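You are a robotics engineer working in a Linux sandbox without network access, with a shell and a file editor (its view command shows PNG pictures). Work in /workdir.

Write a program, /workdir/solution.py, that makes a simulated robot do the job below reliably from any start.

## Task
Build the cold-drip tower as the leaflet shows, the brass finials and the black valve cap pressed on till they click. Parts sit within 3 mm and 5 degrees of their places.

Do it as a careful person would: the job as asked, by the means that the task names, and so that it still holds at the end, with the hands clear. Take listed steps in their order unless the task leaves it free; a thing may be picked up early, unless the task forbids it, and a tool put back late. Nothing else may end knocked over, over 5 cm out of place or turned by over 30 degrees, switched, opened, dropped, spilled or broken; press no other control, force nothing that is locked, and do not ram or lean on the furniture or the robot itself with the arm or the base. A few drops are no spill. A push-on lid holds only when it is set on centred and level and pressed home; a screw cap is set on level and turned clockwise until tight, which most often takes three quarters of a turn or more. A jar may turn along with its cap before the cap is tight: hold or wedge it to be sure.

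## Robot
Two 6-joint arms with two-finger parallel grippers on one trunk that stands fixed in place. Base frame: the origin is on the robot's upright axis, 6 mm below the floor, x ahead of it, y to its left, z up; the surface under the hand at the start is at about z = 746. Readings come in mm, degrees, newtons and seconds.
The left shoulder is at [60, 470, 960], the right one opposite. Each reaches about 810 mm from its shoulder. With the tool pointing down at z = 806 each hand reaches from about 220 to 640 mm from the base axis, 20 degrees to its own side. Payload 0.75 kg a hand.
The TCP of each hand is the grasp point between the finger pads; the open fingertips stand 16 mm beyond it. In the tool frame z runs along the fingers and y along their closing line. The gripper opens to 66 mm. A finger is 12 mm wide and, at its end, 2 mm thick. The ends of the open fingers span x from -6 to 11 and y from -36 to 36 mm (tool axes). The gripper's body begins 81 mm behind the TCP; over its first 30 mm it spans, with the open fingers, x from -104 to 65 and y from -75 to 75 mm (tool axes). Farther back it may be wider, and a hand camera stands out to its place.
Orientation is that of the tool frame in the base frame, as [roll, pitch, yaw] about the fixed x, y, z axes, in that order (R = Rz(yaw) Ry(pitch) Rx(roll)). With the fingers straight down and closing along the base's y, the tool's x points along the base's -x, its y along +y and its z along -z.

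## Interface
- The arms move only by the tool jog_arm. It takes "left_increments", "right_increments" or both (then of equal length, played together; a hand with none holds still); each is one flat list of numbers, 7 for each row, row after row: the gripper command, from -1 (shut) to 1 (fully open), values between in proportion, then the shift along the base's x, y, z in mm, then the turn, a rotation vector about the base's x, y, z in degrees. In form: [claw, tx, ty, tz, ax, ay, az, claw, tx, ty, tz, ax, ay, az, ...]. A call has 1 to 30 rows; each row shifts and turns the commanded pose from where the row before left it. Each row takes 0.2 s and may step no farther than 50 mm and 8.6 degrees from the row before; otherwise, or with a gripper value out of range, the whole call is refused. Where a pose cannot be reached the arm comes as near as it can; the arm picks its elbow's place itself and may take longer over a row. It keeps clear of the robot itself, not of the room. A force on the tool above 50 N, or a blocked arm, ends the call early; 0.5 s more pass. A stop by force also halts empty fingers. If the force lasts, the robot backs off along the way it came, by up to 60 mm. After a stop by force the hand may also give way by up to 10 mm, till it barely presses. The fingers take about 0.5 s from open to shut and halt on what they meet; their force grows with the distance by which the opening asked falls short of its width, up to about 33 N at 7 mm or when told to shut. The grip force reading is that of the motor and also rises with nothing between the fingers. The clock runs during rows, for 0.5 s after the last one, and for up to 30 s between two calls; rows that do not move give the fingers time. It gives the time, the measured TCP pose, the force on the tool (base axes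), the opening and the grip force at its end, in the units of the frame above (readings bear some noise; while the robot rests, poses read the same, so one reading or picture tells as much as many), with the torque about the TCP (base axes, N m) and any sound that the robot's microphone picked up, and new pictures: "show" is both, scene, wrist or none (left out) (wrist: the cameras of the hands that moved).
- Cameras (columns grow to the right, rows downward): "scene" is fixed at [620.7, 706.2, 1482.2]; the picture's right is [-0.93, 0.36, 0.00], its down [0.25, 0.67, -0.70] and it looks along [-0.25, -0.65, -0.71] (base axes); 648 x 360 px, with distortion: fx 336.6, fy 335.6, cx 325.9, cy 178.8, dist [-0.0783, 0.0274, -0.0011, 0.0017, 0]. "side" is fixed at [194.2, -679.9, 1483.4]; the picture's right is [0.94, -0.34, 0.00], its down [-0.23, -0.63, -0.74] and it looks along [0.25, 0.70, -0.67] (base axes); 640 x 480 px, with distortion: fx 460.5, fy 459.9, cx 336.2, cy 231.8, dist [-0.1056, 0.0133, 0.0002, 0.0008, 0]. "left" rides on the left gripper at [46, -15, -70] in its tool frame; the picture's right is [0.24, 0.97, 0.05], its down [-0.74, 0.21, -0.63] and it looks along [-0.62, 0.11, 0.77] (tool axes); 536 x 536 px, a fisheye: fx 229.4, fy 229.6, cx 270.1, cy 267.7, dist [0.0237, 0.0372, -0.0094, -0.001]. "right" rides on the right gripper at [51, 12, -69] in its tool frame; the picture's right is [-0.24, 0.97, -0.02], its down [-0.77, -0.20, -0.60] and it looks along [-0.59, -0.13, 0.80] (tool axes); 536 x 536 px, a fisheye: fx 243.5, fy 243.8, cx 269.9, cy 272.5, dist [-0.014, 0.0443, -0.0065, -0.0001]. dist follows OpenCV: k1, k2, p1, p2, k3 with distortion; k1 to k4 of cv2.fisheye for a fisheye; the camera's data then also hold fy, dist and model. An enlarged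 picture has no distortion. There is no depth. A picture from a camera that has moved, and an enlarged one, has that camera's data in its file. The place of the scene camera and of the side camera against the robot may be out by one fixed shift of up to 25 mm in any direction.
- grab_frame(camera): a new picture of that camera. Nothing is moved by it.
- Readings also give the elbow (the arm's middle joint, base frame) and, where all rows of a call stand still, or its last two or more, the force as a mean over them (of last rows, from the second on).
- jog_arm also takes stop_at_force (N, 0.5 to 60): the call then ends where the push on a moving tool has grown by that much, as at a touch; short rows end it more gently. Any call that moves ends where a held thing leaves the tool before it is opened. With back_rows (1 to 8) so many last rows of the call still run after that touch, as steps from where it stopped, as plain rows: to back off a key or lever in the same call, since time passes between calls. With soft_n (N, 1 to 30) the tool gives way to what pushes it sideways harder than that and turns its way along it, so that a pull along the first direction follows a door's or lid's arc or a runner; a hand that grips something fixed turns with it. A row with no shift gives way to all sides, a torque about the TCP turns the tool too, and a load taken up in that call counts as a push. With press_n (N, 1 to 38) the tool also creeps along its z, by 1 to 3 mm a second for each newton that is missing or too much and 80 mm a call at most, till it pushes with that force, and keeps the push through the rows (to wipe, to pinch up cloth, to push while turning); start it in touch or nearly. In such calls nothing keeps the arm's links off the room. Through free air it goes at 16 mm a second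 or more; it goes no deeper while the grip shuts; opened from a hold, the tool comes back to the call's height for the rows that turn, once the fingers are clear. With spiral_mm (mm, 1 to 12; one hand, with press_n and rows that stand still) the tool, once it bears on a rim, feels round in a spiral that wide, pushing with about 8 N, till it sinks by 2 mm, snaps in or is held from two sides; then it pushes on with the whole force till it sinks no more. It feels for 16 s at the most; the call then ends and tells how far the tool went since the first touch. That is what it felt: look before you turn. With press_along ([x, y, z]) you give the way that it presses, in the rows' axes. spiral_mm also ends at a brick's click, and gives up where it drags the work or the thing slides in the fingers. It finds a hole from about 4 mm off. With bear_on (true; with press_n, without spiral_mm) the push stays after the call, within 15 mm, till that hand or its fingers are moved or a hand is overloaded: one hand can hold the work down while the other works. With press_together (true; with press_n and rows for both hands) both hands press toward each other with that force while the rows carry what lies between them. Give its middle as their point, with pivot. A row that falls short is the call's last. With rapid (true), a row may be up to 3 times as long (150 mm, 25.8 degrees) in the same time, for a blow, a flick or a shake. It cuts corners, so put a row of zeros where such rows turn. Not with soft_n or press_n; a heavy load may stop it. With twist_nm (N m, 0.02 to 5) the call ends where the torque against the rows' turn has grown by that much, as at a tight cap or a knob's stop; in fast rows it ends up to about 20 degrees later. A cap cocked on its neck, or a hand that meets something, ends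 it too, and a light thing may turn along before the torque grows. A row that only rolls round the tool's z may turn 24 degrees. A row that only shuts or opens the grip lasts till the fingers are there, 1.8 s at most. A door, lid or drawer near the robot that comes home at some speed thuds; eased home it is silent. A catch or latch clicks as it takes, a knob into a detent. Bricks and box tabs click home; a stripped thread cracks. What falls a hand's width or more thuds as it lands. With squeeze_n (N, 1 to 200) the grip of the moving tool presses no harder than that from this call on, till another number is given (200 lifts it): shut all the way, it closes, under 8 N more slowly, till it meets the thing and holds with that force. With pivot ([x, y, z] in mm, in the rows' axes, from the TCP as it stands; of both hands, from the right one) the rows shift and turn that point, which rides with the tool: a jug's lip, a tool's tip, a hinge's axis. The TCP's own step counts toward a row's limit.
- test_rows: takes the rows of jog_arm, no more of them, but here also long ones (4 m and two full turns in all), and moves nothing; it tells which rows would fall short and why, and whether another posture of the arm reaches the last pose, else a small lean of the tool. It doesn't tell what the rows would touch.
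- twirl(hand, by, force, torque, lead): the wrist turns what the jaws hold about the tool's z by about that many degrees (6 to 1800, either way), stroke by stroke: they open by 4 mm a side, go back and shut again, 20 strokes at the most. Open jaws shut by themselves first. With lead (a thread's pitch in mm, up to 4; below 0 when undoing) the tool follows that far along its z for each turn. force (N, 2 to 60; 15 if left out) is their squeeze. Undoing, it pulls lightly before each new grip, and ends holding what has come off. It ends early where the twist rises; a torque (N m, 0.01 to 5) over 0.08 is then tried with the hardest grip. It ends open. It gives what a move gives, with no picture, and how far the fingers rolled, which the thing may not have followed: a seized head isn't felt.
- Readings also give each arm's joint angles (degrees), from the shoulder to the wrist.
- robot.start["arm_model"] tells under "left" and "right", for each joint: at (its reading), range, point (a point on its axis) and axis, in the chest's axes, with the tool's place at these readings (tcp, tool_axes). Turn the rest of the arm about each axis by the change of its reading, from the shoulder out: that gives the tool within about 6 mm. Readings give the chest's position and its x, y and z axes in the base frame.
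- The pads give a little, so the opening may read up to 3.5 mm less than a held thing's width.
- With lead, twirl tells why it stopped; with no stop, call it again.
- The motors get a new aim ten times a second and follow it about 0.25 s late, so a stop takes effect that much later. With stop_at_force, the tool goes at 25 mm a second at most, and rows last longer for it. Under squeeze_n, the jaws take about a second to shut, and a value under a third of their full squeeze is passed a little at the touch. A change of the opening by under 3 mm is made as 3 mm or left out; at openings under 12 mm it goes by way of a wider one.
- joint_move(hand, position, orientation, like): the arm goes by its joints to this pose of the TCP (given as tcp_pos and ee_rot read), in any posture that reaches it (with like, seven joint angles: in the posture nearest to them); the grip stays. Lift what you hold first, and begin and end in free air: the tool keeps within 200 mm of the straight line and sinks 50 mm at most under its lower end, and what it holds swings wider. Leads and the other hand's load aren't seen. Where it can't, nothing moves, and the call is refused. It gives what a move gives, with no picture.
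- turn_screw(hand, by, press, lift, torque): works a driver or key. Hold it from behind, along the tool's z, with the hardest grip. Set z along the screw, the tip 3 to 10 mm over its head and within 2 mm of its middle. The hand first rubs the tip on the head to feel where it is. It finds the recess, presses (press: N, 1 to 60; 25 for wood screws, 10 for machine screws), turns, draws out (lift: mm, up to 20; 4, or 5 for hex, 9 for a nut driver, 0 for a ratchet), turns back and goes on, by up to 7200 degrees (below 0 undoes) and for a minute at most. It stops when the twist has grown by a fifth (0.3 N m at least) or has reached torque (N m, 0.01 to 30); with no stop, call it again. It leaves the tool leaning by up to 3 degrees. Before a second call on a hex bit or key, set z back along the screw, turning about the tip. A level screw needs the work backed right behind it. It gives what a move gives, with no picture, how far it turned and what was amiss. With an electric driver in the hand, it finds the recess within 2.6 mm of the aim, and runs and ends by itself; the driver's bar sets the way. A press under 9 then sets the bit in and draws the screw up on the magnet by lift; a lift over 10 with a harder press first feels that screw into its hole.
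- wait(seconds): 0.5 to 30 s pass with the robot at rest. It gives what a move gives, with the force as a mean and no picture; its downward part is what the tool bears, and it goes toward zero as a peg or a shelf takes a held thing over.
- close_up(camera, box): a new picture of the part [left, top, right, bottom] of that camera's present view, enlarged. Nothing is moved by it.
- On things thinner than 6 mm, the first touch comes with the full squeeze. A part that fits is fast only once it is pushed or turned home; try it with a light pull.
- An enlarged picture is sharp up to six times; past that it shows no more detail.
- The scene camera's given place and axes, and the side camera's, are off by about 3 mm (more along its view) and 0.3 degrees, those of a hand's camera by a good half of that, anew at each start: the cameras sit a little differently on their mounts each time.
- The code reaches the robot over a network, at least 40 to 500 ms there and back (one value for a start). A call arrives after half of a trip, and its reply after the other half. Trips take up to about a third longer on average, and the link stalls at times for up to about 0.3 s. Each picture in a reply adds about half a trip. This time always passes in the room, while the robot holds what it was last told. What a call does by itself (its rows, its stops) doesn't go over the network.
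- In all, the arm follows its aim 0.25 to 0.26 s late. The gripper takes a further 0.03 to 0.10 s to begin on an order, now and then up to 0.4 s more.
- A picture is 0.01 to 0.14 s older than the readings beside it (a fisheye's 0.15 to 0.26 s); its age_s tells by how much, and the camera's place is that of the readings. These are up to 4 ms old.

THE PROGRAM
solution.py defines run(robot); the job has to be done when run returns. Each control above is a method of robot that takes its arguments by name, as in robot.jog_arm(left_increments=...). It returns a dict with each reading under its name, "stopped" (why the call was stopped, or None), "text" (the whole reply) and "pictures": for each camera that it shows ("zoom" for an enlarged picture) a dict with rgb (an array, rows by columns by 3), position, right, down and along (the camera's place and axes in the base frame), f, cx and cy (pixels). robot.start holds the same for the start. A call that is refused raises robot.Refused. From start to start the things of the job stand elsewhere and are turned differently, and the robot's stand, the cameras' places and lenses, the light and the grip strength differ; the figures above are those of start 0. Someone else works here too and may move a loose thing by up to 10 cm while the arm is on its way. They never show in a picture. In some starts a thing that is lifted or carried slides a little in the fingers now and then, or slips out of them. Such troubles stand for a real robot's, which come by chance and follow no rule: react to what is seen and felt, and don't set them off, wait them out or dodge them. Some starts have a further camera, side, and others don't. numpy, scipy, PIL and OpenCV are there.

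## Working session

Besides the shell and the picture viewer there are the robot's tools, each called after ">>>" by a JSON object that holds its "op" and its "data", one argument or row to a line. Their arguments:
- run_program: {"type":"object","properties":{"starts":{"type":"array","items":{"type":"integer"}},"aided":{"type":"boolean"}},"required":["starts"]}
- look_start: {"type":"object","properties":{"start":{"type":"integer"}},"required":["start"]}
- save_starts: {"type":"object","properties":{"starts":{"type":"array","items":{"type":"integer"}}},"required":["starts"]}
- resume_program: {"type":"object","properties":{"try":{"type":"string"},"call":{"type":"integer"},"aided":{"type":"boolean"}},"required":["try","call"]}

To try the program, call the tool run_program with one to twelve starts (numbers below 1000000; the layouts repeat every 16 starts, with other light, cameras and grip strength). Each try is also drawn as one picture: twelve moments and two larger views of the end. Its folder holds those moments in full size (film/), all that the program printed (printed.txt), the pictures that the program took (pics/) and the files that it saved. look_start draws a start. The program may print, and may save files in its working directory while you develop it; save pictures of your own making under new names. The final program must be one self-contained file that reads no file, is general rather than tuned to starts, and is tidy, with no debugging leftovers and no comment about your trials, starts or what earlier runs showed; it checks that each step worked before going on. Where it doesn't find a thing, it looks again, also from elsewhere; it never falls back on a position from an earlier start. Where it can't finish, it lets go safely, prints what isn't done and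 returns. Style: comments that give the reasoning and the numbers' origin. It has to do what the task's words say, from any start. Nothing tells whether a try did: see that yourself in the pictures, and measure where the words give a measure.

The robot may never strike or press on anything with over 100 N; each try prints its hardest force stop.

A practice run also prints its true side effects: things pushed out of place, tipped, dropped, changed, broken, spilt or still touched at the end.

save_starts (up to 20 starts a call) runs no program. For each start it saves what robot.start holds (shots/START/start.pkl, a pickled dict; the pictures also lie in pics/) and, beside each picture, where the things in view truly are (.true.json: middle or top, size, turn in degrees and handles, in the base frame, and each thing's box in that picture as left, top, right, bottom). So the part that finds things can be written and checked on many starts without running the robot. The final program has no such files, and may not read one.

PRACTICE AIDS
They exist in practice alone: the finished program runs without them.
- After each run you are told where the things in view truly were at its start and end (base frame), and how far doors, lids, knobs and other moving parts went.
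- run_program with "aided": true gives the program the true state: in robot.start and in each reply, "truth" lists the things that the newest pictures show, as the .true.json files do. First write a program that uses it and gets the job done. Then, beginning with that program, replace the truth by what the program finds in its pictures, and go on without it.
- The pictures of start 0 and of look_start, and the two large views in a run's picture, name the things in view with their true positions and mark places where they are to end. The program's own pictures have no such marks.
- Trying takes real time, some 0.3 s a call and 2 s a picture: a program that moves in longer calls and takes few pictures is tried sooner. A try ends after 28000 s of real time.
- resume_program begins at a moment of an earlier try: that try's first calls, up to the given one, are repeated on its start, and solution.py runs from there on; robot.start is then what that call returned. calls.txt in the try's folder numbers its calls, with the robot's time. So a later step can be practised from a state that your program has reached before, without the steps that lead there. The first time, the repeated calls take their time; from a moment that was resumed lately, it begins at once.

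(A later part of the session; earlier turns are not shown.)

```bash
cd /workdir && cat src/a_geom.py src/b_shapes.py
```

```text
from contextlib import suppress
from itertools import combinations, product

import cv2
import numpy as np
from scipy.optimize import linear_sum_assignment
from scipy.spatial import cKDTree
from scipy.spatial.transform import Rotation

DEG = np.pi / 180
UP = np.array([0.0, 0.0, 1.0])


# ---------------------------------------------------------------- poses (4 x 4 matrices, mm)

def rot(vector):
    return cv2.Rodrigues(np.asarray(vector, float))[0]


def rotvec(matrix):
    return Rotation.from_matrix(matrix).as_rotvec()


def pose(position=(0, 0, 0), rotation=None):
    T = np.eye(4)
    T[:3, 3] = position
    if rotation is not None:
        T[:3, :3] = rotation
    return T


def raised(T, height):
    return pose(UP * height) @ T


def turned(T, angle):
    return T @ pose(rotation=rot(UP * angle))


def inv(T):
    return pose(-T[:3, :3].T @ T[:3, 3], T[:3, :3].T)


def apply(T, points):
    return np.asarray(points, float) @ T[:3, :3].T + T[:3, 3]


def nudge(T, twist):
    """T shifted by twist[:3] and turned by twist[3:], both in its own axes."""
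    return T @ pose(twist[:3], rot(twist[3:]))


def between(A, B):
    """The twist that nudges A onto B."""
    D = inv(A) @ B
    return np.r_[D[:3, 3], rotvec(D[:3, :3])]


def unit(v):
    v = np.asarray(v, float)
    return v / np.maximum(np.linalg.norm(v, axis=-1, keepdims=True), 1e-9)


def heading(angle):
    return np.array([np.cos(angle), np.sin(angle), 0.0])


def wrap(angle, period=2 * np.pi):
    return (angle + period / 2) % period - period / 2


def tool_rotation(azimuth, lean):
    """Fingers leaning from straight down toward the azimuth, closing level, camera beneath."""
    z = heading(azimuth) * np.sin(lean) - UP * np.cos(lean)
    y = heading(azimuth + np.pi / 2)
    return np.column_stack([np.cross(y, z), y, z])


# ---------------------------------------------------------------- kinematics

class Chain:
    """One arm's six joints; link lengths are taken from the robot's own arm model."""

    def __init__(self, start, side):
        model = start["arm_model"][side]
        points = np.array(model["point"]) + np.round(start["chest position"])
        used = [0, 1, 3, 4, 5, 6]                       # the third reading is a dummy joint
        mirror = np.sign(model["axis"][0][2])           # the left arm counts its rolls backward
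        self.signs = np.array([mirror, 1, 1, mirror, 1, mirror])
        self.limits = np.array(model["range"])[used] * DEG
        self.shoulder = points[1]
        self.upper = np.linalg.norm(points[3] - points[1])
        self.fore = np.linalg.norm(points[5] - points[3])
        self.hand = np.linalg.norm(np.array(model["tcp"]) - model["point"][5])
        self.crook = np.arctan2(60, 300)                # the upper arm's kink, from the same model

    def frames(self, q):
        """Each joint's point and axis, and the tool's pose."""
        R1 = rot([0, 0, q[0]])
        elbow = self.shoulder + R1 @ rot([0, q[1] + self.crook, 0]) @ UP * self.upper
        R3 = R1 @ rot([0, q[1] + q[2], 0])
        wrist = elbow + R3[:, 2] * self.fore
        R4 = R3 @ rot([0, 0, q[3]])
        R6 = R4 @ rot([0, q[4], 0]) @ rot([0, 0, q[5]])
        points = np.array([self.shoulder, self.shoulder, elbow, wrist, wrist, wrist])
        axes = np.array([UP, R1[:, 1], R1[:, 1], R3[:, 2], R4[:, 1], R6[:, 2]])
        return points, axes, pose(wrist + R6[:, 2] * self.hand, R6)

    def forward(self, q):
        return self.frames(q)[2]

    def jacobian(self, q):
        """The tool's twist (its own axes) for each joint's turn."""
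        points, axes, T = self.frames(q)
        return np.hstack([np.cross(axes, T[:3, 3] - points) @ T[:3, :3], axes @ T[:3, :3]]).T

    def inverse(self, T, roll=0.0):
        """Joint angles with the elbow up and the forearm nearest to this roll, or None out of reach."""
        d = T[:3, 3] - T[:3, 2] * self.hand - self.shoulder
        reach = np.linalg.norm(d)
        cosine = (reach ** 2 - self.upper ** 2 - self.fore ** 2) / (2 * self.upper * self.fore)
        if abs(cosine) >= 1:
            return None
        bend = np.arccos(cosine)
        q1 = np.arctan2(d[1], d[0])
        q2 = (np.arctan2(np.hypot(d[0], d[1]), d[2]) - self.crook
              - np.arctan2(self.fore * np.sin(bend), self.upper + self.fore * cosine))
        q3 = bend + self.crook
        W = (rot([0, 0, q1]) @ rot([0, q2 + q3, 0])).T @ T[:3, :3]
        q4 = roll + wrap(np.arctan2(W[1, 2], W[0, 2]) - roll, np.pi)
        W = rot([0, 0, -q4]) @ W
        return np.array([q1, q2, q3, q4, np.arctan2(W[0, 2], W[2, 2]), np.arctan2(W[1, 0], W[1, 1])])

    def read(self, reply, side):
        """The joint readings, whose tenths of a degree are a millimetre at the tool, refined by the pose's."""
        q = np.delete(reply[side + "_joint angles"], 2) * self.signs * DEG
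        units = np.r_[np.full(3, DEG), np.ones(3)]
        J, miss = units[:, None] * self.jacobian(q), units * between(self.forward(q), read_pose(reply, side))
        return q + np.linalg.solve(J.T @ J + np.eye(6), J.T @ miss)


def read_pose(reply, side):
    turn = Rotation.from_euler("xyz", reply[side + "_ee_rot"], degrees=True)
    return pose(reply[side + "_tcp_pos"], turn.as_matrix())


# ---------------------------------------------------------------- cameras

def camera_pose(picture):
    axes = np.column_stack([picture["right"], picture["down"], picture["along"]])
    u, _, vt = np.linalg.svd(axes)
    return pose(picture["position"], u @ vt)


class Lens:
    """Projection between a camera's own axes and its pixels (OpenCV's models)."""

    def __init__(self, picture):
        self.f = np.array([picture["f"], picture.get("fy", picture["f"])], float)
        self.centre = np.array([picture["cx"], picture["cy"]], float)
        self.model = picture.get("model")
        self.dist = np.array(picture.get("dist", np.zeros(5)), float)
        self.size = np.array(picture["rgb"].shape[1::-1])

    def project(self, points):
        points = np.asarray(points, float)
        k = self.dist
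        if self.model == "fisheye":
            r = np.maximum(np.hypot(points[..., 0], points[..., 1]), 1e-9)
            t = np.minimum(np.arctan2(r, points[..., 2]), 1.6)
            t2 = t * t
            flat = points[..., :2] * (t * (1 + t2 * (k[0] + t2 * (k[1] + t2 * (k[2] + t2 * k[3])))) / r)[..., None]
        else:
            flat = points[..., :2] / np.maximum(points[..., 2:], 1e-3)
            if self.model:
                x, y = flat[..., 0], flat[..., 1]
                r2 = np.minimum(x * x + y * y, 2.0)
                g = 1 + r2 * (k[0] + r2 * (k[1] + r2 * k[4]))
                flat = np.stack([x * g + 2 * k[2] * x * y + k[3] * (r2 + 2 * x * x),
                                 y * g + k[2] * (r2 + 2 * y * y) + 2 * k[3] * x * y], -1)
        return flat * self.f + self.centre

    def rays(self, pixels):
        pixels = np.asarray(pixels, float).reshape(-1, 1, 2)
        K = np.array([[self.f[0], 0, self.centre[0]], [0, self.f[1], self.centre[1]], [0, 0, 1]])
        undistort = cv2.fisheye.undistortPoints if self.model == "fisheye" else cv2.undistortPoints
        flat = undistort(pixels, K, self.dist).reshape(-1, 2)
        return unit(np.column_stack([flat, np.ones(len(flat))]))


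# ---------------------------------------------------------------- the parts' shapes
# All figures are millimetres of a kit of middling size, measured in enlarged pictures. A kit is
# larger or smaller as a whole; that one scale is estimated along with everything else.
# A part's origin is the middle of its underside, z up.

POST_CIRCLE = 66.0      # the three posts stand this far from the tower's axis
TRAY = 16.0             # thickness of the trays that the parts come on
RACKED = {"dark post": 2.5, "stem": 2.0, "shelf": 28.0}     # these come in holes or on bars, so far above the table
CORNERS = np.array([heading(k * 120 * DEG) for k in range(3)]) * POST_CIRCLE


def ring_points(radius, z, spacing, centre=(0, 0, 0)):
    count = int(np.clip(2 * np.pi * radius / spacing, 10, 72))
    a = (np.arange(count) + 0.5) * 2 * np.pi / count
    out = np.column_stack([np.cos(a), np.sin(a), 0 * a])
    return centre + out * radius + UP * z, np.cross(UP, out), out


class Turned:
    """A solid of revolution.

    profiles: lines of (radius, z, crisp) with the material on their left; a corner that is not
    crisp shows only where it is the outline. tubes: (inner, outer, bottom, top) of what is opaque.
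    hull: (radius, bottom, top) of what a hand can hit, but for a bore that fingers may enter.
    """

    def __init__(self, profiles, tubes, hull=None, glass=(), bore=-np.inf):
        self.profiles = [(np.array(p, float), False) for p in profiles]
        self.profiles += [(np.array(p, float), True) for p in glass]
        self.tubes, self.bore = tubes, bore
        self.hull = hull or [tube[1:] for tube in tubes]
        self.radius = max(h[0] for h in self.hull)
        self.height = max(h[2] for h in self.hull)

    def attitudes(self):
        """The ways in which it can rest on a level top, its middle over the origin, tipped toward x; upright first."""
        outline = np.vstack([profile[:, :2] for profile, _ in self.profiles]) - [0, self.height / 2]
        tilts = np.arange(-1, 182) * DEG
        heights = (np.c_[np.abs(np.sin(tilts)), -np.cos(tilts)] @ outline.T).max(1)
        return [pose(UP * heights[k], rot([0, tilts[k], 0])) @ pose(-UP * self.height / 2)
                for k in np.flatnonzero((heights[1:-1] < heights[:-2]) & (heights[1:-1] <= heights[2:])) + 1
                if k == 1 or heights[k] <= min(heights[max(k - 20, 0):k + 20].min(), 45)]

    def edges(self, eye, spacing):
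        """Points and tangents of the lines that an eye at this place would see."""
        points, tangents = [], []
        for profile, clear in self.profiles:
            step = np.diff(profile[:, :2], axis=0)
            normals = unit(np.column_stack([step[:, 1], -step[:, 0]]))
            for (r, z, crisp), before, after in zip(profile[1:-1], normals, normals[1:]):
                p, t, out = ring_points(r, z, spacing)
                sight = np.column_stack([((eye - p) * out).sum(1), eye[2] - p[:, 2]])
                a, b = sight @ before > 0, sight @ after > 0
                keep = (a | b | clear) if crisp else (a != b)
                points.append(p[keep])
                tangents.append(t[keep])
            for (r, z, _), (dr, dz), (nr, nz) in zip(profile, step, normals):
                cosine = (r - nz * (eye[2] - z) / max(nr, 1e-6)) / max(np.hypot(*eye[:2]), 1e-6)
                count = int(np.hypot(dr, dz) / spacing + 0.3)
                if nr < 0.1 or abs(cosine) >= 1 or not count:
                    continue
                for sign in (-1, 1):
                    out = heading(np.arctan2(eye[1], eye[0]) + sign * np.arccos(cosine))
                    along = out * dr + UP * dz
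                    points.append(out * r + UP * z + np.outer((np.arange(count) + 0.5) / count, along))
                    tangents.append(np.tile(unit(along), (count, 1)))
        return np.vstack(points), np.vstack(tangents)

    def hides(self, points, eye, margin):
        """Which points' lines of sight pass through the solid, grown by the margin."""
        hidden = np.zeros(len(points), bool)
        for inner, outer, bottom, top in self.tubes:
            a, b, crosses = slab(points, eye, bottom - margin, top + margin)
            d = b - a
            t = np.clip(-(a * d).sum(1) / np.maximum((d * d).sum(1), 1e-9), 0, 1)
            near = np.linalg.norm(a + d * t[:, None], axis=1)
            far = np.maximum(np.linalg.norm(a, axis=1), np.linalg.norm(b, axis=1))
            hidden |= crosses & (near < outer + margin) & (far > inner - margin)
        return hidden

    def distance(self, points, hollow=True):
        r, z, bore = np.hypot(points[..., 0], points[..., 1]), points[..., 2], self.bore if hollow else -np.inf
        return np.min([outside(np.maximum(r - radius, bore - r), np.maximum(bottom - z, z - top))
                       for radius, bottom, top in self.hull], axis=0)


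class Plate:
    """A polygon grown by a rounded border; the tower's plates have a round middle and post holes."""

    def __init__(self, corners, border, height, middle=0.0, through=False):
        self.corners, self.border, self.height = np.array(corners, float), border, height
        self.middle, self.through = middle, through
        self.radius = np.linalg.norm(corners[0]) + border
        self.web = heading(60 * DEG) * (middle + POST_CIRCLE / 2 + border) / 2      # between the middle and an edge
        self.sides = np.roll(self.corners, -1, 0) - self.corners
        self.normals = np.cross(unit(self.sides), UP)

    def attitudes(self):
        return [pose()]

    def outline(self, spacing):
        points, outs = [], []
        for corner, side, normal in zip(self.corners, self.sides, self.normals):
            count = int(2 * self.border / spacing) + 2
            for a in (np.arange(count, 0, -1) - 0.5) / count * 2 * np.pi / len(self.sides):
                points.append(corner)
                outs.append(rot(-UP * a) @ normal)
            count = int(0.8 * np.linalg.norm(side) / spacing) + 2
            for t in (np.arange(count) + 0.5) / count:
                points.append(corner + side * t)
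                outs.append(normal)
        return np.array(points) + np.array(outs) * self.border, np.array(outs)

    def edges(self, eye, spacing):
        p, out = self.outline(spacing)
        rims = [(p, np.cross(UP, out), out)]
        if self.middle:
            for centre, radius, fine in [((0, 0, 0), self.middle, 1)] + [(c, 5.35, 2) for c in CORNERS]:
                p, t, out = ring_points(radius, 0, spacing / fine, centre)
                rims.append((p, t, -out))
        points, tangents = [], []
        for index, (p, t, out) in enumerate(rims):
            facing = ((eye - p) * out).sum(1) > 0
            top, bottom = facing | (eye[2] > self.height), facing | (eye[2] < 0)
            points.append(p[top] + UP * self.height)
            tangents.append(t[top])
            if self.through and (index < 2 or eye[2] < 0):      # a foot on the table is lost in shadow
                points.append(p[bottom])
                tangents.append(t[bottom])
        return np.vstack(points), np.vstack(tangents)

    def beyond_outline(self, points):
        d = points[..., None, :2] - (self.corners + self.sides / 2)[:, :2]
        across = (d * self.normals[:, :2]).sum(-1)
        along = np.abs((d * unit(self.sides)[:, :2]).sum(-1)) - np.linalg.norm(self.sides, axis=1) / 2
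        return np.hypot(across, np.maximum(along, 0)).min(-1) * np.sign(across.max(-1)) - self.border

    def hides(self, points, eye, margin):
        a, b, crosses = slab(points, eye, -margin, self.height + margin)
        p = a[:, None] + (b - a)[:, None] * np.linspace(0, 1, 9)[:, None]
        solid = self.beyond_outline(p) < margin
        if self.through:
            solid &= np.linalg.norm(p, axis=-1) > self.middle - margin
        return crosses & solid.any(1)

    def distance(self, points, hollow=True):
        flat = self.beyond_outline(points)
        if self.through and hollow:
            flat = np.maximum(flat, self.middle - np.hypot(points[..., 0], points[..., 1]))
        return outside(flat, np.maximum(-points[..., 2], points[..., 2] - self.height))


class Fingers:
    """The outline of the open fingers that a hand's own camera sees (tool axes, measured in pictures)."""
    radius = height = 0
    LINES = np.array([[(0, 33, 16), (8, 33, 16)], [(-1, 33.1, 14), (-14.6, 36.7, -25)],
                      [(9.6, 35.3, 14), (15.9, 47.4, -16)]])

    def edges(self, eye, spacing):
        lines = np.vstack([self.LINES, self.LINES * [1, -1, 1]])
        return np.vstack([np.linspace(a, b, 12) for a, b in lines]), np.repeat(unit(lines[:, 1] - lines[:, 0]), 12, 0)

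    def hides(self, points, eye, margin):
        return np.zeros(len(points), bool)


def outside(a, b):
    """Signed distance from a corner, given those from its two faces."""
    return np.hypot(np.maximum(a, 0), np.maximum(b, 0)) + np.minimum(np.maximum(a, b), 0)


def slab(points, eye, bottom, top):
    """Where, in plan, the lines from the points to the eye enter and leave a level layer."""
    d = eye - points
    dz = np.where(np.abs(d[:, 2]) < 1e-6, 1e-6, d[:, 2])
    t = np.sort(np.column_stack([bottom - points[:, 2], top - points[:, 2]]) / dz[:, None], axis=1)
    t = np.clip(t, 0, 1)
    return (points + d * t[:, :1])[:, :2], (points + d * t[:, 1:])[:, :2], t[:, 1] > t[:, 0]


def rod(radius, bottom, top, foot=0.6, head=0.6):
    """The side of a cylinder with both edges broken."""
    return [(radius - foot, bottom, 0), (radius, bottom + foot, 0), (radius, top - head, 0), (radius - head, top, 0)]


def solid(profile):
    return [(0, profile[0][1], 0)] + profile + [(0, profile[-1][1], 0)]


def knob(radius, bottom, top, high, wide):
    return solid(rod(radius, bottom, top)[:2] + [(radius, top - high, 0), (radius - 0.3 * wide, top - 0.3 * high, 0),
                                                 (radius - wide, top, 0)])


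def socketed(profile):
    return [(5.35, 9, 0), (5.35, 0, 1)] + profile[1:]


def collar(radius, bottom, top):
    return [(27.5, top, 0), (27.5, bottom, 0), (radius, bottom, 0), (radius, top, 0), (27.5, top, 0), (27.5, bottom, 0)]


def mouth(radius, top):
    return [(radius, top, 1), (radius - 2.5, top, 1), (radius - 2.5, top - 9, 0)]


SHAPES = {
    "tray": Plate([(138, 133, 0), (-138, 133, 0), (-138, -133, 0), (138, -133, 0)], 12, TRAY),
    "base": Plate(CORNERS, 26, 24, middle=37.25),
    "shelf": Plate(CORNERS, 17, 10, middle=28.35, through=True),
    "dark post": Turned([solid(rod(5, 0, 138, 1.5)[:2] + [(5, 15.5, 0)] + rod(9.5, 15.5, 112.5) + [(5, 112.5, 0)]
                               + rod(5, 0, 138, head=1.5)[2:])], [(0, 9.5, 16, 112), (0, 5, 1.2, 136.8)]),
    "pale post": Turned([socketed(solid(rod(9.5, 0, 96) + [(5, 96, 0)] + rod(5, 0, 118.5, head=1.5)[2:]))],
                        [(0, 9.5, 0.5, 95.5), (0, 5, 90, 117.3)]),
    "stem": Turned([solid(rod(5, 0, 116.5, 3, 1.5))], [(0, 5, 2.6, 115.3)]),
    "finial": Turned([socketed(knob(10.5, 0, 22.2, 3, 3.5))], [(0, 10.5, 0.5, 19.7)], [(10.5, 0, 22.2)]),
    "cap": Turned([socketed(knob(12.1, 0, 18, 4, 4.7))], [(0, 12.1, 0.5, 14.7)], [(12.1, 0, 18)]),
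    "sieve": Turned([[(0, 0, 0), (23.5, 0, 0), (23.5, 1.3, 1), (2, 1.3, 0), (2, 41.8, 0)],
                     knob(6.4, 41.8, 56.5, 1.5, 1.5)], [(0, 23.5, 0, 1.3), (0, 2, 0, 43), (0, 6.4, 42.3, 55.5)]),
    "dish": Turned([[(0, 0, 0), (22.7, 0, 0), (23.9, 1.2, 0), (23.9, 6, 0), (29, 6, 0), (29, 18, 1), (26.9, 18, 1),
                     (26.9, 9, 0)]], [(0, 23.5, 0.5, 7), (0, 29, 6, 8), (26.9, 29, 6, 18)]),
    "lid": Turned([[(0, 0, 0), (22.4, 0, 0), (23.6, 1.2, 0), (23.6, 6, 0), (29, 6, 0), (29, 16.1, 0), (28, 17.1, 0),
                    (5.75, 17.1, 1), (5.75, 0, 0)]], [(5.75, 23.2, 0.5, 8), (5.75, 29, 6, 16.4)]),
    "carafe": Turned([], [], [(36.3, 0, 49), (30, 49, 57), (23.2, 49, 78)],
                     glass=[[(0, 0, 0), (34.8, 0, 0), (36.3, 1.5, 0), (36.3, 43.6, 0), (23.2, 61, 0)] + mouth(23.2, 78)]),
    "cylinder": Turned([collar(32.4, 16, 21)], [(27.5, 32.4, 16, 21)], [(27.5, 0, 70), (32.4, 16, 21)],
                       glass=[[(0, 0, 0), (27.5, 0, 0)] + mouth(27.5, 70)], bore=25),
    "tank": Turned([collar(32.3, 11.3, 15), [(0, 3, 0), (9, 3, 0), (9, 28.7, 1), (5.6, 28.7, 1), (5.6, 20, 0)]],
                   [(27.5, 32.3, 11.3, 15), (5.6, 9, 3, 28.7)], [(27.2, 0, 85), (38, 16, 62), (33, 11, 68)],
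                   glass=[[(0, 0, 0), (27.5, 0, 0), (27.5, 11, 0)],
                          [(32, 15, 0), (38, 23, 0), (38, 55.7, 0), (27.2, 68.5, 0)] + mouth(27.2, 85)]),
}

# How the parts look from above: where on them (radius, heights) the colour is read; that colour
# against the trays' wood, as logarithms of brightness, redness and yellowness; how strong their edges are.
LOOKS = {
    "base": (48, (24,), (-0.45, 0.1, 0.0), 0.5),
    "shelf": (40, (10,), (-0.45, 0.1, 0.0), 0.5),
    "dark post": (0, (40, 60, 80, 100), (-0.9, 0.27, 0.26), 0.48),
    "pale post": (0, (25, 45, 65, 85), (0.1, -0.05, 0.0), 0.40),
    "stem": (0, (40, 60, 80, 100), (-0.75, 0.28, 1.2), 0.5),
    "finial": (5, (0, 4), (-0.65, 0.23, 1.0), 0.5),
    "cap": (5, (2, 8), (-0.8, -0.18, -0.36), 0.7),
    "sieve": (15, (2,), (0.3, -0.21, -0.44), 0.42),
    "dish": (15, (10,), (0.47, -0.19, -0.36), 0.57),
    "lid": (18, (17,), (-0.33, 0.1, 0.0), 0.57),
    "carafe": (15, (35,), (0.17, -0.12, -0.22), 0.28),
    "cylinder": (12, (45,), (0.0, -0.11, -0.2), 0.44),
    "tank": (18, (50,), (0.12, -0.11, -0.18), 0.32),
}

# Glass has faint edges: a match of this quality will do for it.
FAINT = {"carafe": 0.22, "cylinder": 0.3, "tank": 0.28}

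# The stem leans about in its seat, by some such angle (degrees); all else stands square.
WOBBLE = {"stem": 1.7}

# The leaflet's steps: the part, the place of its origin on the base, and the stages of its way down.
# A stage names the earlier steps whose parts guide it, and how far above its place it meets them.
STEPS = [
    ("base", UP * 0),
    ("carafe", UP * 20.5, ([0], 3.5)),
    *[("dark post", corner + UP * 6.6, ([0], 17)) for corner in CORNERS],
    ("shelf", UP * 119.4, ([2, 3, 4], 25.4)),
    ("cylinder", UP * 113.8, ([5], 16)),
    ("sieve", UP * 117.9, ([6], 66)),
    ("dish", UP * 178, ([6], 6)),
    *[("pale post", corner + UP * 129.3, ([2 + k], 15.3)) for k, corner in enumerate(CORNERS)],
    ("shelf", UP * 225.4, ([9, 10, 11], 22.4)),
    *[("finial", corner + UP * 235.4, ([9 + k], 12.4)) for k, corner in enumerate(CORNERS)],
    ("tank", UP * 224.1, ([12], 11.3)),
    ("stem", UP * 224, ([16], 28)),
    ("lid", UP * 303, ([17], 37.5), ([16], 6)),
    ("cap", UP * 329.3, ([17], 11.2)),
]
```

```bash
cd /workdir && cat src/c_belief.py src/d_vision.py
```

```text
# ---------------------------------------------------------------- what is known, and how well
# The hands lie up to 6 degrees from where they are read, while a post has 0.35 mm of play in its
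# hole. So one Kalman filter holds the arms' errors, the kit's scale and every part's pose together,
# and each picture of a part corrects them all.

def adjoint(T):
    """Carries a twist from T's own axes into those that T is given in."""
    A = np.zeros((6, 6))
    A[:3, :3] = A[3:, 3:] = T[:3, :3]
    A[:3, 3:] = np.cross(T[:3, 3], T[:3, :3].T).T
    return A


def spread(mm, degrees):
    """Standard deviations of a twist; each argument is one figure or one for each axis."""
    return np.r_[np.ones(3) * mm, np.ones(3) * degrees * DEG]


class Frame:
    """A pose T, and the twist J (own axes) that each of the filter's unknowns would give it."""

    def __init__(self, T, J=None):
        self.T, self.J = T, np.zeros((6, Belief.SIZE)) if J is None else J

    def __matmul__(self, other):
        return Frame(self.T @ other.T, adjoint(inv(other.T)) @ self.J + other.J)

    def inverse(self):
        return Frame(inv(self.T), -adjoint(self.T) @ self.J)


class Belief:
    SIZE = 200              # room for the scale, the table, two arms, two trays and 19 parts

    def __init__(self):
        self.x = np.zeros(self.SIZE)
        self.P = np.zeros((self.SIZE, self.SIZE))
        self.used = 0
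        self.add([0.05, 10.0])                          # logarithm of the scale; the table's height
        self.x[1] = 742.0                               # the task's figure, give or take the stand's centimetre

    @property
    def scale(self):
        return np.exp(self.x[0])

    @property
    def table(self):
        return self.x[1]

    def add(self, sigmas):
        slot = slice(self.used, self.used + len(sigmas))
        self.used = slot.stop
        self.P[slot, slot] = np.diag(np.square(sigmas))
        return slot

    def scaled(self, frame, power):
        """The frame with its lengths turned from the kit's units into mm (power 1) or back (-1)."""
        T, J = frame.T.copy(), frame.J.copy()
        T[:3, 3] *= self.scale ** power
        J[:3] *= self.scale ** power
        J[:3, 0] += power * T[:3, :3].T @ T[:3, 3]
        return Frame(T, J)

    def covariance(self, frame):
        return frame.J @ self.P @ frame.J.T

    def learn(self, J, information, pull):
        """Kalman's update in a form that allows a measurement to say nothing about some directions."""
        PJ = self.P @ J.T
        gain = PJ @ np.linalg.inv(np.eye(len(J)) + information @ J @ PJ)
        self.x += gain @ pull
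        self.P -= gain @ information @ PJ.T
        self.P = (self.P + self.P.T) / 2

    def assume(self, J, missing, sigmas):
        weights = 1 / np.square(sigmas)
        self.learn(J, np.diag(weights), weights * missing)

    def rests(self, frame, level, mm, degrees):
        """Takes in that a part stands upright at this level (kit's units) above the table."""
        R = frame.T[:3, :3]
        J = np.vstack([R[2] @ frame.J[:3], R[:2] @ frame.J[3:]])
        J[0, :2] -= level * self.scale, 1
        missing = np.r_[self.table + level * self.scale - frame.T[2, 3], np.cross(R[:, 2], UP)[:2]]
        self.assume(J, missing, [mm, degrees * DEG, degrees * DEG])


class Link:
    """A pose among the filter's unknowns."""

    def __init__(self, belief, T, sigmas):
        self.belief, self.anchor, self.slot = belief, T, belief.add(sigmas)

    @property
    def T(self):
        return nudge(self.anchor, self.belief.x[self.slot])

    def frame(self):
        frame = Frame(self.T)
        frame.J[:, self.slot] = np.eye(6)
        frame.J[:3, self.slot][:, :3] = rot(-self.belief.x[self.slot][3:])
        return frame

    def become(self, frame, sigmas):
        """Takes over a frame's pose and its ties to the other unknowns, with some doubt on top."""
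        P = self.belief.P
        own, ties = self.belief.covariance(frame), frame.J @ P
        P[self.slot], P[:, self.slot] = ties, ties.T
        P[self.slot, self.slot] = own
        self.anchor, self.belief.x[self.slot] = frame.T, 0
        self.loosen(sigmas)

    def loosen(self, sigmas):
        self.belief.P[self.slot, self.slot] += np.diag(np.square(sigmas))

    def fade(self, kept, sigmas):
        """Forgets all but a share of what was learnt about an error of this size."""
        self.belief.x[self.slot] *= kept
        self.belief.P[self.slot] *= kept
        self.belief.P[:, self.slot] *= kept
        self.loosen(sigmas * np.sqrt(1 - kept ** 2))


class Calibration:
    """Where a hand and its camera truly are, given the joints' readings.

    Offsets of the joints, the arm's footing, sag under its weight and the camera's seat explain
    all but about half a millimetre; that rest is learnt afresh wherever the arm works.
    """
    REST = spread(0.5, 0.12)

    def __init__(self, belief, chain, mount):
        self.belief, self.chain = belief, chain
        self.joints = belief.add(np.r_[np.full(6, 2.5), 0.1, 0.15, 0.4] * DEG)      # sag: degrees per N m
        self.footing = Link(belief, pose(chain.shoulder), spread(5, 0.6))
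        self.mount = Link(belief, mount, spread(2.5, 0.3))
        self.rest = Link(belief, pose(), self.REST)
        self.posture = np.zeros(6)

    def errors(self, q):
        """The joints' errors at this posture, as a matrix on their unknowns."""
        points, axes, T = self.chain.frames(q)
        middles = [(points[1] + 2 * points[2]) / 3, (points[2] + points[3]) / 2, points[3] + 90 * T[:3, 2]]
        E = np.eye(6, 9)
        for k, joint in enumerate((1, 2, 4)):           # each link weighs about 7.5 N
            E[joint, 6 + k] = sum(axes[joint] @ np.cross(m - points[joint], -7.5e-3 * UP) for m in middles[k:])
        return E

    def tool(self, q, read):
        """The true tool frame; the pose reading supplies the digits that the joint readings lack."""
        E = self.errors(q)
        true = q + E @ self.belief.x[self.joints]
        arm = Frame(pose(-self.chain.shoulder) @ self.chain.forward(true))
        arm.J[:, self.joints] = self.chain.jacobian(true) @ E
        return self.footing.frame() @ arm @ Frame(inv(self.chain.forward(q)) @ read) @ self.rest.frame()

    def readings_for(self, T, roll=0.0):
        """The joint readings at which the tool truly has this pose, or None out of reach."""
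        T = pose(self.chain.shoulder) @ inv(self.footing.T) @ T @ inv(self.rest.T)
        q = self.chain.inverse(T, roll)
        if q is None:
            return None
        x = self.belief.x[self.joints]
        return q - self.errors(q - x[:6]) @ x

    def moved_to(self, q):
        self.rest.fade(np.exp(-np.abs(q - self.posture).max() / (40 * DEG)), self.REST)
        self.posture = q


# ---------------------------------------------------------------- the hand's own shape (tool axes)

def block(x, y, z):
    """A box as half-spaces: rows (normal, offset) with normal . point <= offset inside."""
    return np.array([np.r_[sign * axis, sign * limit] for axis, span in zip(np.eye(3), (x, y, z))
                     for sign, limit in zip((-1, 1), span)])


def hand_solids(opening):
    """Fingers and gripper body as convex solids; the fingers' slopes were measured in pictures."""
    w = opening / 2
    finger = np.vstack([block((-25, 31), (w, w + 25), (-75, 16)),
                        [[0, -1, -0.123, -w - 1.97], [0, 1, 0.385, w + 7.9], [-1, 0, 0.353, 6.7], [1, 0, 0.204, 12.3]]])
    knuckle = block((-20, 31), (w + 6, w + 25), (-72, -42))
    solids = [s * [1, side, 1, 1] for s in (finger, knuckle) for side in (1, -1)]
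    return solids + [block((-38, 24), (-75, 75), (-105, -71))]


def blocked(solids, points, eye, margin):
    """Which points' lines of sight pass through one of the convex solids, grown by the margin."""
    hidden = np.zeros(len(points), bool)
    for solid in solids:
        room = solid[:, 3] + margin - points @ solid[:, :3].T
        rate = (eye - points) @ solid[:, :3].T
        t = room / np.where(np.abs(rate) < 1e-9, 1e-9, rate)
        enter = np.maximum(np.where(rate < 0, t, 0).max(1), 0)
        leave = np.minimum(np.where(rate >= 0, t, 1).min(1), 1)
        hidden |= enter < leave
    return hidden


# ---------------------------------------------------------------- pictures and edges

def sample(image, pixels, interpolation=cv2.INTER_LINEAR):
    pixels = np.ascontiguousarray(pixels, np.float32)
    return cv2.remap(image, pixels, None, interpolation)


class View:
    """A hand camera's picture, prepared for finding edges, with the readings it was taken at."""
    BINS = 8                # edge directions told apart in a coarse search

    def __init__(self, picture, arm):
        self.lens, self.arm = Lens(picture), arm
        self.q, self.opening = arm.q, arm.opening
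        self.read = camera_pose(picture) @ inv(arm.mount)
        self.colour = cv2.GaussianBlur(picture["rgb"].astype(np.float32), (0, 0), 0.6 if self.lens.model else 1.0)
        light = cv2.GaussianBlur(self.colour.mean(2), (0, 0), 3)[..., None] + 30
        gx, gy = (cv2.Sobel(self.colour, -1, dx, 1 - dx) / 8 / light for dx in (1, 0))
        self.tensor = np.dstack([(gx * gx).sum(2), (gx * gy).sum(2), (gy * gy).sum(2)])
        grain = np.sqrt(np.median((self.tensor[..., 0] + self.tensor[..., 2])[light[..., 0] > 80]))
        self.faint = max(0.012, 2 * np.nan_to_num(grain))       # an edge of this slope counts half
        self.maps = {}
        grid = np.stack(np.meshgrid(*(np.arange(2, n, 4) for n in self.lens.size)), -1)
        free = self.shows(300 * self.lens.rays(grid)).reshape(grid.shape[:2])
        self.free = cv2.resize(free.astype(np.float32), tuple(self.lens.size.tolist()))

    def camera(self):
        return self.arm.calibration.tool(self.q, self.read) @ self.arm.calibration.mount.frame()

    def shows(self, points):
        """Which points (camera's axes) lie in the picture and clear of this hand's fingers."""
        pixels = self.lens.project(points)
        inside = (pixels > 4).all(1) & (pixels < self.lens.size - 5).all(1) & (unit(points)[:, 2] > np.cos(62 * DEG))
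        mount = self.arm.calibration.mount.T
        return inside & ~blocked(hand_solids(self.opening), apply(mount, points), mount[:3, 3], 1.5)

    def tint(self, points):
        """Median brightness, redness and yellowness (logarithms) at the points; NaN if they don't show."""
        points = points[self.shows(points) & (np.linalg.norm(points, axis=1) < 620)]
        if len(points) < 3:
            return np.full(3, np.nan)
        r, g, b = np.log(np.median(sample(self.colour, self.lens.project(points)[None])[0], 0) + 8)
        return np.array([(r + g + b) / 3, r - g, (r + g) / 2 - b])

    def contrast(self, pixels, normals):
        """From -1 to 1: how much brighter the picture is ahead of each pixel than behind it."""
        ahead, behind = sample(self.colour, np.array([pixels + 3 * normals, pixels - 3 * normals])).mean(2) + 30
        return (ahead - behind) / (ahead + behind)

    def strength(self, tensor, normal):
        """From 0 to 1: how much the picture changes across an edge of this normal, and not along it."""
        nx, ny = normal[..., 0], normal[..., 1]
        across = tensor[..., 0] * nx * nx + 2 * tensor[..., 1] * nx * ny + tensor[..., 2] * ny * ny
        along = tensor[..., 0] + tensor[..., 2] - across
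        slope = np.maximum(np.sqrt(np.abs(across)) - 1.5 * np.sqrt(np.abs(along)), 0)
        return slope / (slope + self.faint)

    def nearest_edges(self, pixels, normals, reach):
        """For each point the offset to the likeliest edge along its normal, and that edge's strength."""
        steps = np.arange(-int(3 * reach) - 2, int(3 * reach) + 2.1, 0.5)
        g = self.strength(sample(self.tensor, pixels[:, None] + steps[:, None] * normals[:, None]), normals[:, None])
        peaks = (g[:, 2:-2] >= g[:, 1:-3]) & (g[:, 2:-2] > g[:, 3:-1])
        merit = peaks * g[:, 2:-2] * np.exp(-0.5 * (steps[2:-2] / reach) ** 2)
        i, j = np.arange(len(g)), merit.argmax(1)
        before, peak, after = g[i, j], g[i, j + 2], g[i, j + 4]
        vertex = np.clip(0.5 * (before - after) / np.minimum(before - 2 * peak + after, -1e-6), -0.6, 0.6)
        return steps[j + 2] + vertex, peak * peaks[i, j]

    def support(self, pixels, normals, tolerance):
        """Edge strength within a tolerance of the pixels (candidates by points), for coarse searches."""
        radius = int(round(tolerance))
        if radius not in self.maps:
            kernel = cv2.getStructuringElement(cv2.MORPH_ELLIPSE, (radius | 1, radius | 1))
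            layers = [self.strength(self.tensor, heading(k * np.pi / self.BINS).astype(np.float32))
                      for k in range(self.BINS)]
            self.maps = {radius: cv2.GaussianBlur(cv2.dilate(np.vstack(layers), kernel), (0, 0), 0.3 + radius / 2)}
        layer = np.round(np.arctan2(normals[:, 1], normals[:, 0]) / np.pi * self.BINS) % self.BINS
        pixels = np.clip(pixels, 0, self.lens.size.astype(np.float32) - 1)
        pixels[..., 1] += layer * self.lens.size[1]
        return sample(self.maps[radius], pixels, cv2.INTER_NEAREST)

    def trace(self, T, points, tangents):
        """Pixels and normals of a shape's edge points, and how the pixels move as the shape is nudged."""
        seen = apply(T, points)
        pixels = self.lens.project(seen)
        slope = np.stack([self.lens.project(seen + 0.01 * axis) - pixels for axis in T[:3, :3].T], -1) / 0.01
        along = unit(np.einsum("nij,nj->ni", slope, tangents))
        return pixels, along[:, ::-1] * [1, -1], np.dstack([slope, np.cross(points[:, None], slope)])


class Match:
    """A shape laid on a picture's edges: its pose in the camera's axes and the kit's units.

    expected and covariance say where it may be; visible tells which points nothing hides.
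    """
    FLAWS = (0.7, 0.3)      # doubt about the bleeding of light (pixels) and about a radius (mm)

    def __init__(self, view, shape, expected, covariance, visible=None):
        self.view, self.shape, self.expected, self.visible = view, shape, expected, visible or view.shows
        self.covariance = covariance + np.diag(spread(0.03, 0.03) ** 2)
        self.quality, self.count, self.T = 0.0, 0, expected
        middle = apply(expected, UP * shape.height / 2)
        self.per_mm = view.lens.f[0] / (np.linalg.norm(middle) if view.lens.model else max(middle[2], 20))
        self.fine = np.hypot(0.8, 0.2 * self.per_mm)    # pixels: the edges' blur, and the shapes' own error

    def edges(self, T):
        eye = inv(T)[:3, 3]
        spacing = max((self.shape.radius + self.shape.height / 3) / 14, 2.5 / self.per_mm)
        points, tangents = self.shape.edges(eye, spacing)
        own = ~self.shape.hides(points, eye, -0.4)
        keep = own & self.visible(apply(T, points))
        self.share = keep.sum() / max(own.sum(), 1)
        return points[keep], tangents[keep]

    def search(self):
        """Tries poses from all over the range of doubt and refines the best few."""
        points, tangents = self.edges(self.expected)
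        self.count = len(points)
        if self.count < 12:
            return self
        pixels, normals, J = self.view.trace(self.expected, points, tangents)
        root = np.linalg.cholesky(self.covariance)
        modes = np.linalg.svd(np.einsum("ni,nij->nj", normals, J) @ root, compute_uv=False) / np.sqrt(len(points))
        tolerance = self.fine
        while np.maximum(1, 5 * modes / tolerance).prod() > 8000:
            tolerance *= 1.2
        starts = [np.zeros(6)]
        if modes[0] > self.fine:
            count = int(3 * np.maximum(1, 5 * modes / tolerance).prod()) + 200
            draws = np.random.default_rng(0).normal(0, 1.3, (count, 6))
            twists, few = draws @ root.T, slice(None, None, len(points) // 110 + 1)
            shifts = (twists.astype(np.float32) @ J[few].reshape(-1, 6).T.astype(np.float32)).reshape(count, -1, 2)
            merit = self.view.support(shifts + pixels[few].astype(np.float32), normals[few], tolerance).mean(1)
            for _ in range(4):
                best = merit.argmax()
                starts.append(twists[best])
                apart = ((shifts[:, ::4] - shifts[best, ::4]) * normals[few][::4]).sum(2)
                merit[np.square(apart).mean(1) < (1.5 * tolerance) ** 2] = -1
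        fits = [self.refine(nudge(self.expected, twist), 1.5 * tolerance) for twist in starts]
        _, self.quality, self.T, self.information, self.pull, self.surprise = max(fits, key=lambda fit: fit[0])
        self.count = len(self.edges(self.T)[0])
        return self

    def refine(self, T, reach):
        """Gauss-Newton steps toward the nearest edges, looking less far each time.

        Light bleeds over an edge, and a polished part's rim mirrors the room. Either would pass for a change of
        distance, so both are fitted along with the pose and then left out of what the match claims to know.
        """
        points, tangents = self.edges(T)
        if len(points) < 12:
            return -1.0, 0.0, T, np.zeros((6, 6)), np.zeros(6), 0.0
        prior, flaws = np.diag(np.r_[np.zeros(6), 1 / np.square(self.FLAWS)]), np.zeros(2)
        prior[:6, :6] = np.linalg.inv(self.covariance)
        for reach in np.r_[reach, np.geomspace(reach, self.fine, 5), self.fine]:
            pixels, normals, J = self.view.trace(T, points, tangents)
            J = np.einsum("ni,nij->nj", normals, J)
            J = np.c_[J, -self.view.contrast(pixels, normals), (J[:, :2] * unit(points[:, :2])).sum(1)]
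            pixels += normals * (J[:, 6:] @ flaws)[:, None]
            offsets, strength = self.view.nearest_edges(pixels, normals, reach)
            hits = strength * np.exp(-0.5 * (offsets / reach) ** 2)
            # Neighbouring points err alike, so all together count as some 25 separate ones at most.
            weights = hits ** 2 / (0.35 * reach) ** 2 * min(1, 25 / len(points))
            information = J.T @ (J * weights[:, None]) + prior
            step = np.linalg.solve(information, J.T @ (weights * offsets) + prior @ np.r_[between(T, self.expected), -flaws])
            T, flaws = nudge(T, step[:6]), flaws + step[6:]
        self.flaws = flaws #DEV
        away, prior = between(self.expected, T), prior[:6, :6]
        information, surprise = np.linalg.inv(np.linalg.inv(information)[:6, :6]) - prior, away @ prior @ away
        return hits.mean() - 0.004 * surprise, hits.mean(), T, information, prior @ away, surprise


def find_plates(view, belief):
    """The base and the shelves in a picture, found by their three dark holes with no calibration."""
    grey = np.log(view.colour.mean(2) + 20)
    spots = cv2.GaussianBlur(cv2.morphologyEx(grey, cv2.MORPH_BLACKHAT, np.ones((11, 11))), (0, 0), 1.5)
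    xx, xy, yy = (cv2.Sobel(spots, -1, dx, 2 - dx) for dx in (2, 1, 0))
    spots = np.where(xx < 0, xx * yy - xy * xy, 0)      # high for round spots, low for lines
    rows, columns = np.nonzero(spots == cv2.dilate(spots, np.ones((7, 7))))
    order = np.argsort(-spots[rows, columns])[:400]
    rays = view.lens.rays(np.column_stack([columns, rows])[order])
    camera = view.camera().T
    eye, rays = camera[:3, 3], rays[view.shows(300 * rays)] @ camera[:3, :3].T
    rays = rays[rays[:, 2] < -0.5][:70]
    holes = rays * (belief.table + 30 - eye[2]) / rays[:, 2:]
    trios = holes[list(combinations(range(len(holes)), 3))].reshape(-1, 3, 3)
    ranks = np.array([sum(trio) for trio in combinations(range(len(holes)), 3)])
    sides = np.linalg.norm(trios - np.roll(trios, 1, 1), axis=2) / (POST_CIRCLE * np.sqrt(3))
    fair = (np.abs(np.log(sides.mean(1))) < 0.27) & (sides.max(1) < 1.2 * sides.min(1))
    found = []
    for index in np.flatnonzero(fair)[np.argsort(ranks[fair])][:30]:
        trio = trios[index] / sides[index].mean()
        middle = trio.mean(0)
        yaw = np.angle((((trio - middle) @ [1, 1j, 0]) ** 3).sum()) / 3
        for kind in ("base", "shelf"):
            T = pose(rotation=camera[:3, :3].T) @ pose(middle - UP * SHAPES[kind].height, rot(UP * yaw))
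            match = Match(view, SHAPES[kind], T, np.diag(spread(3, 3) ** 2))
            if match.refine(T, 2.5)[1] > 0.25:
                found.append((kind, match.search()))
    plates = []
    for kind, match in sorted(found, key=lambda entry: -entry[1].quality):
        if all(np.linalg.norm(match.T[:3, 3] - other.T[:3, 3]) > 100 for _, other in plates):
            plates.append((kind, match))
    return [(kind, match) for kind, match in plates if match.quality > 0.45 and match.share > 0.75]
```

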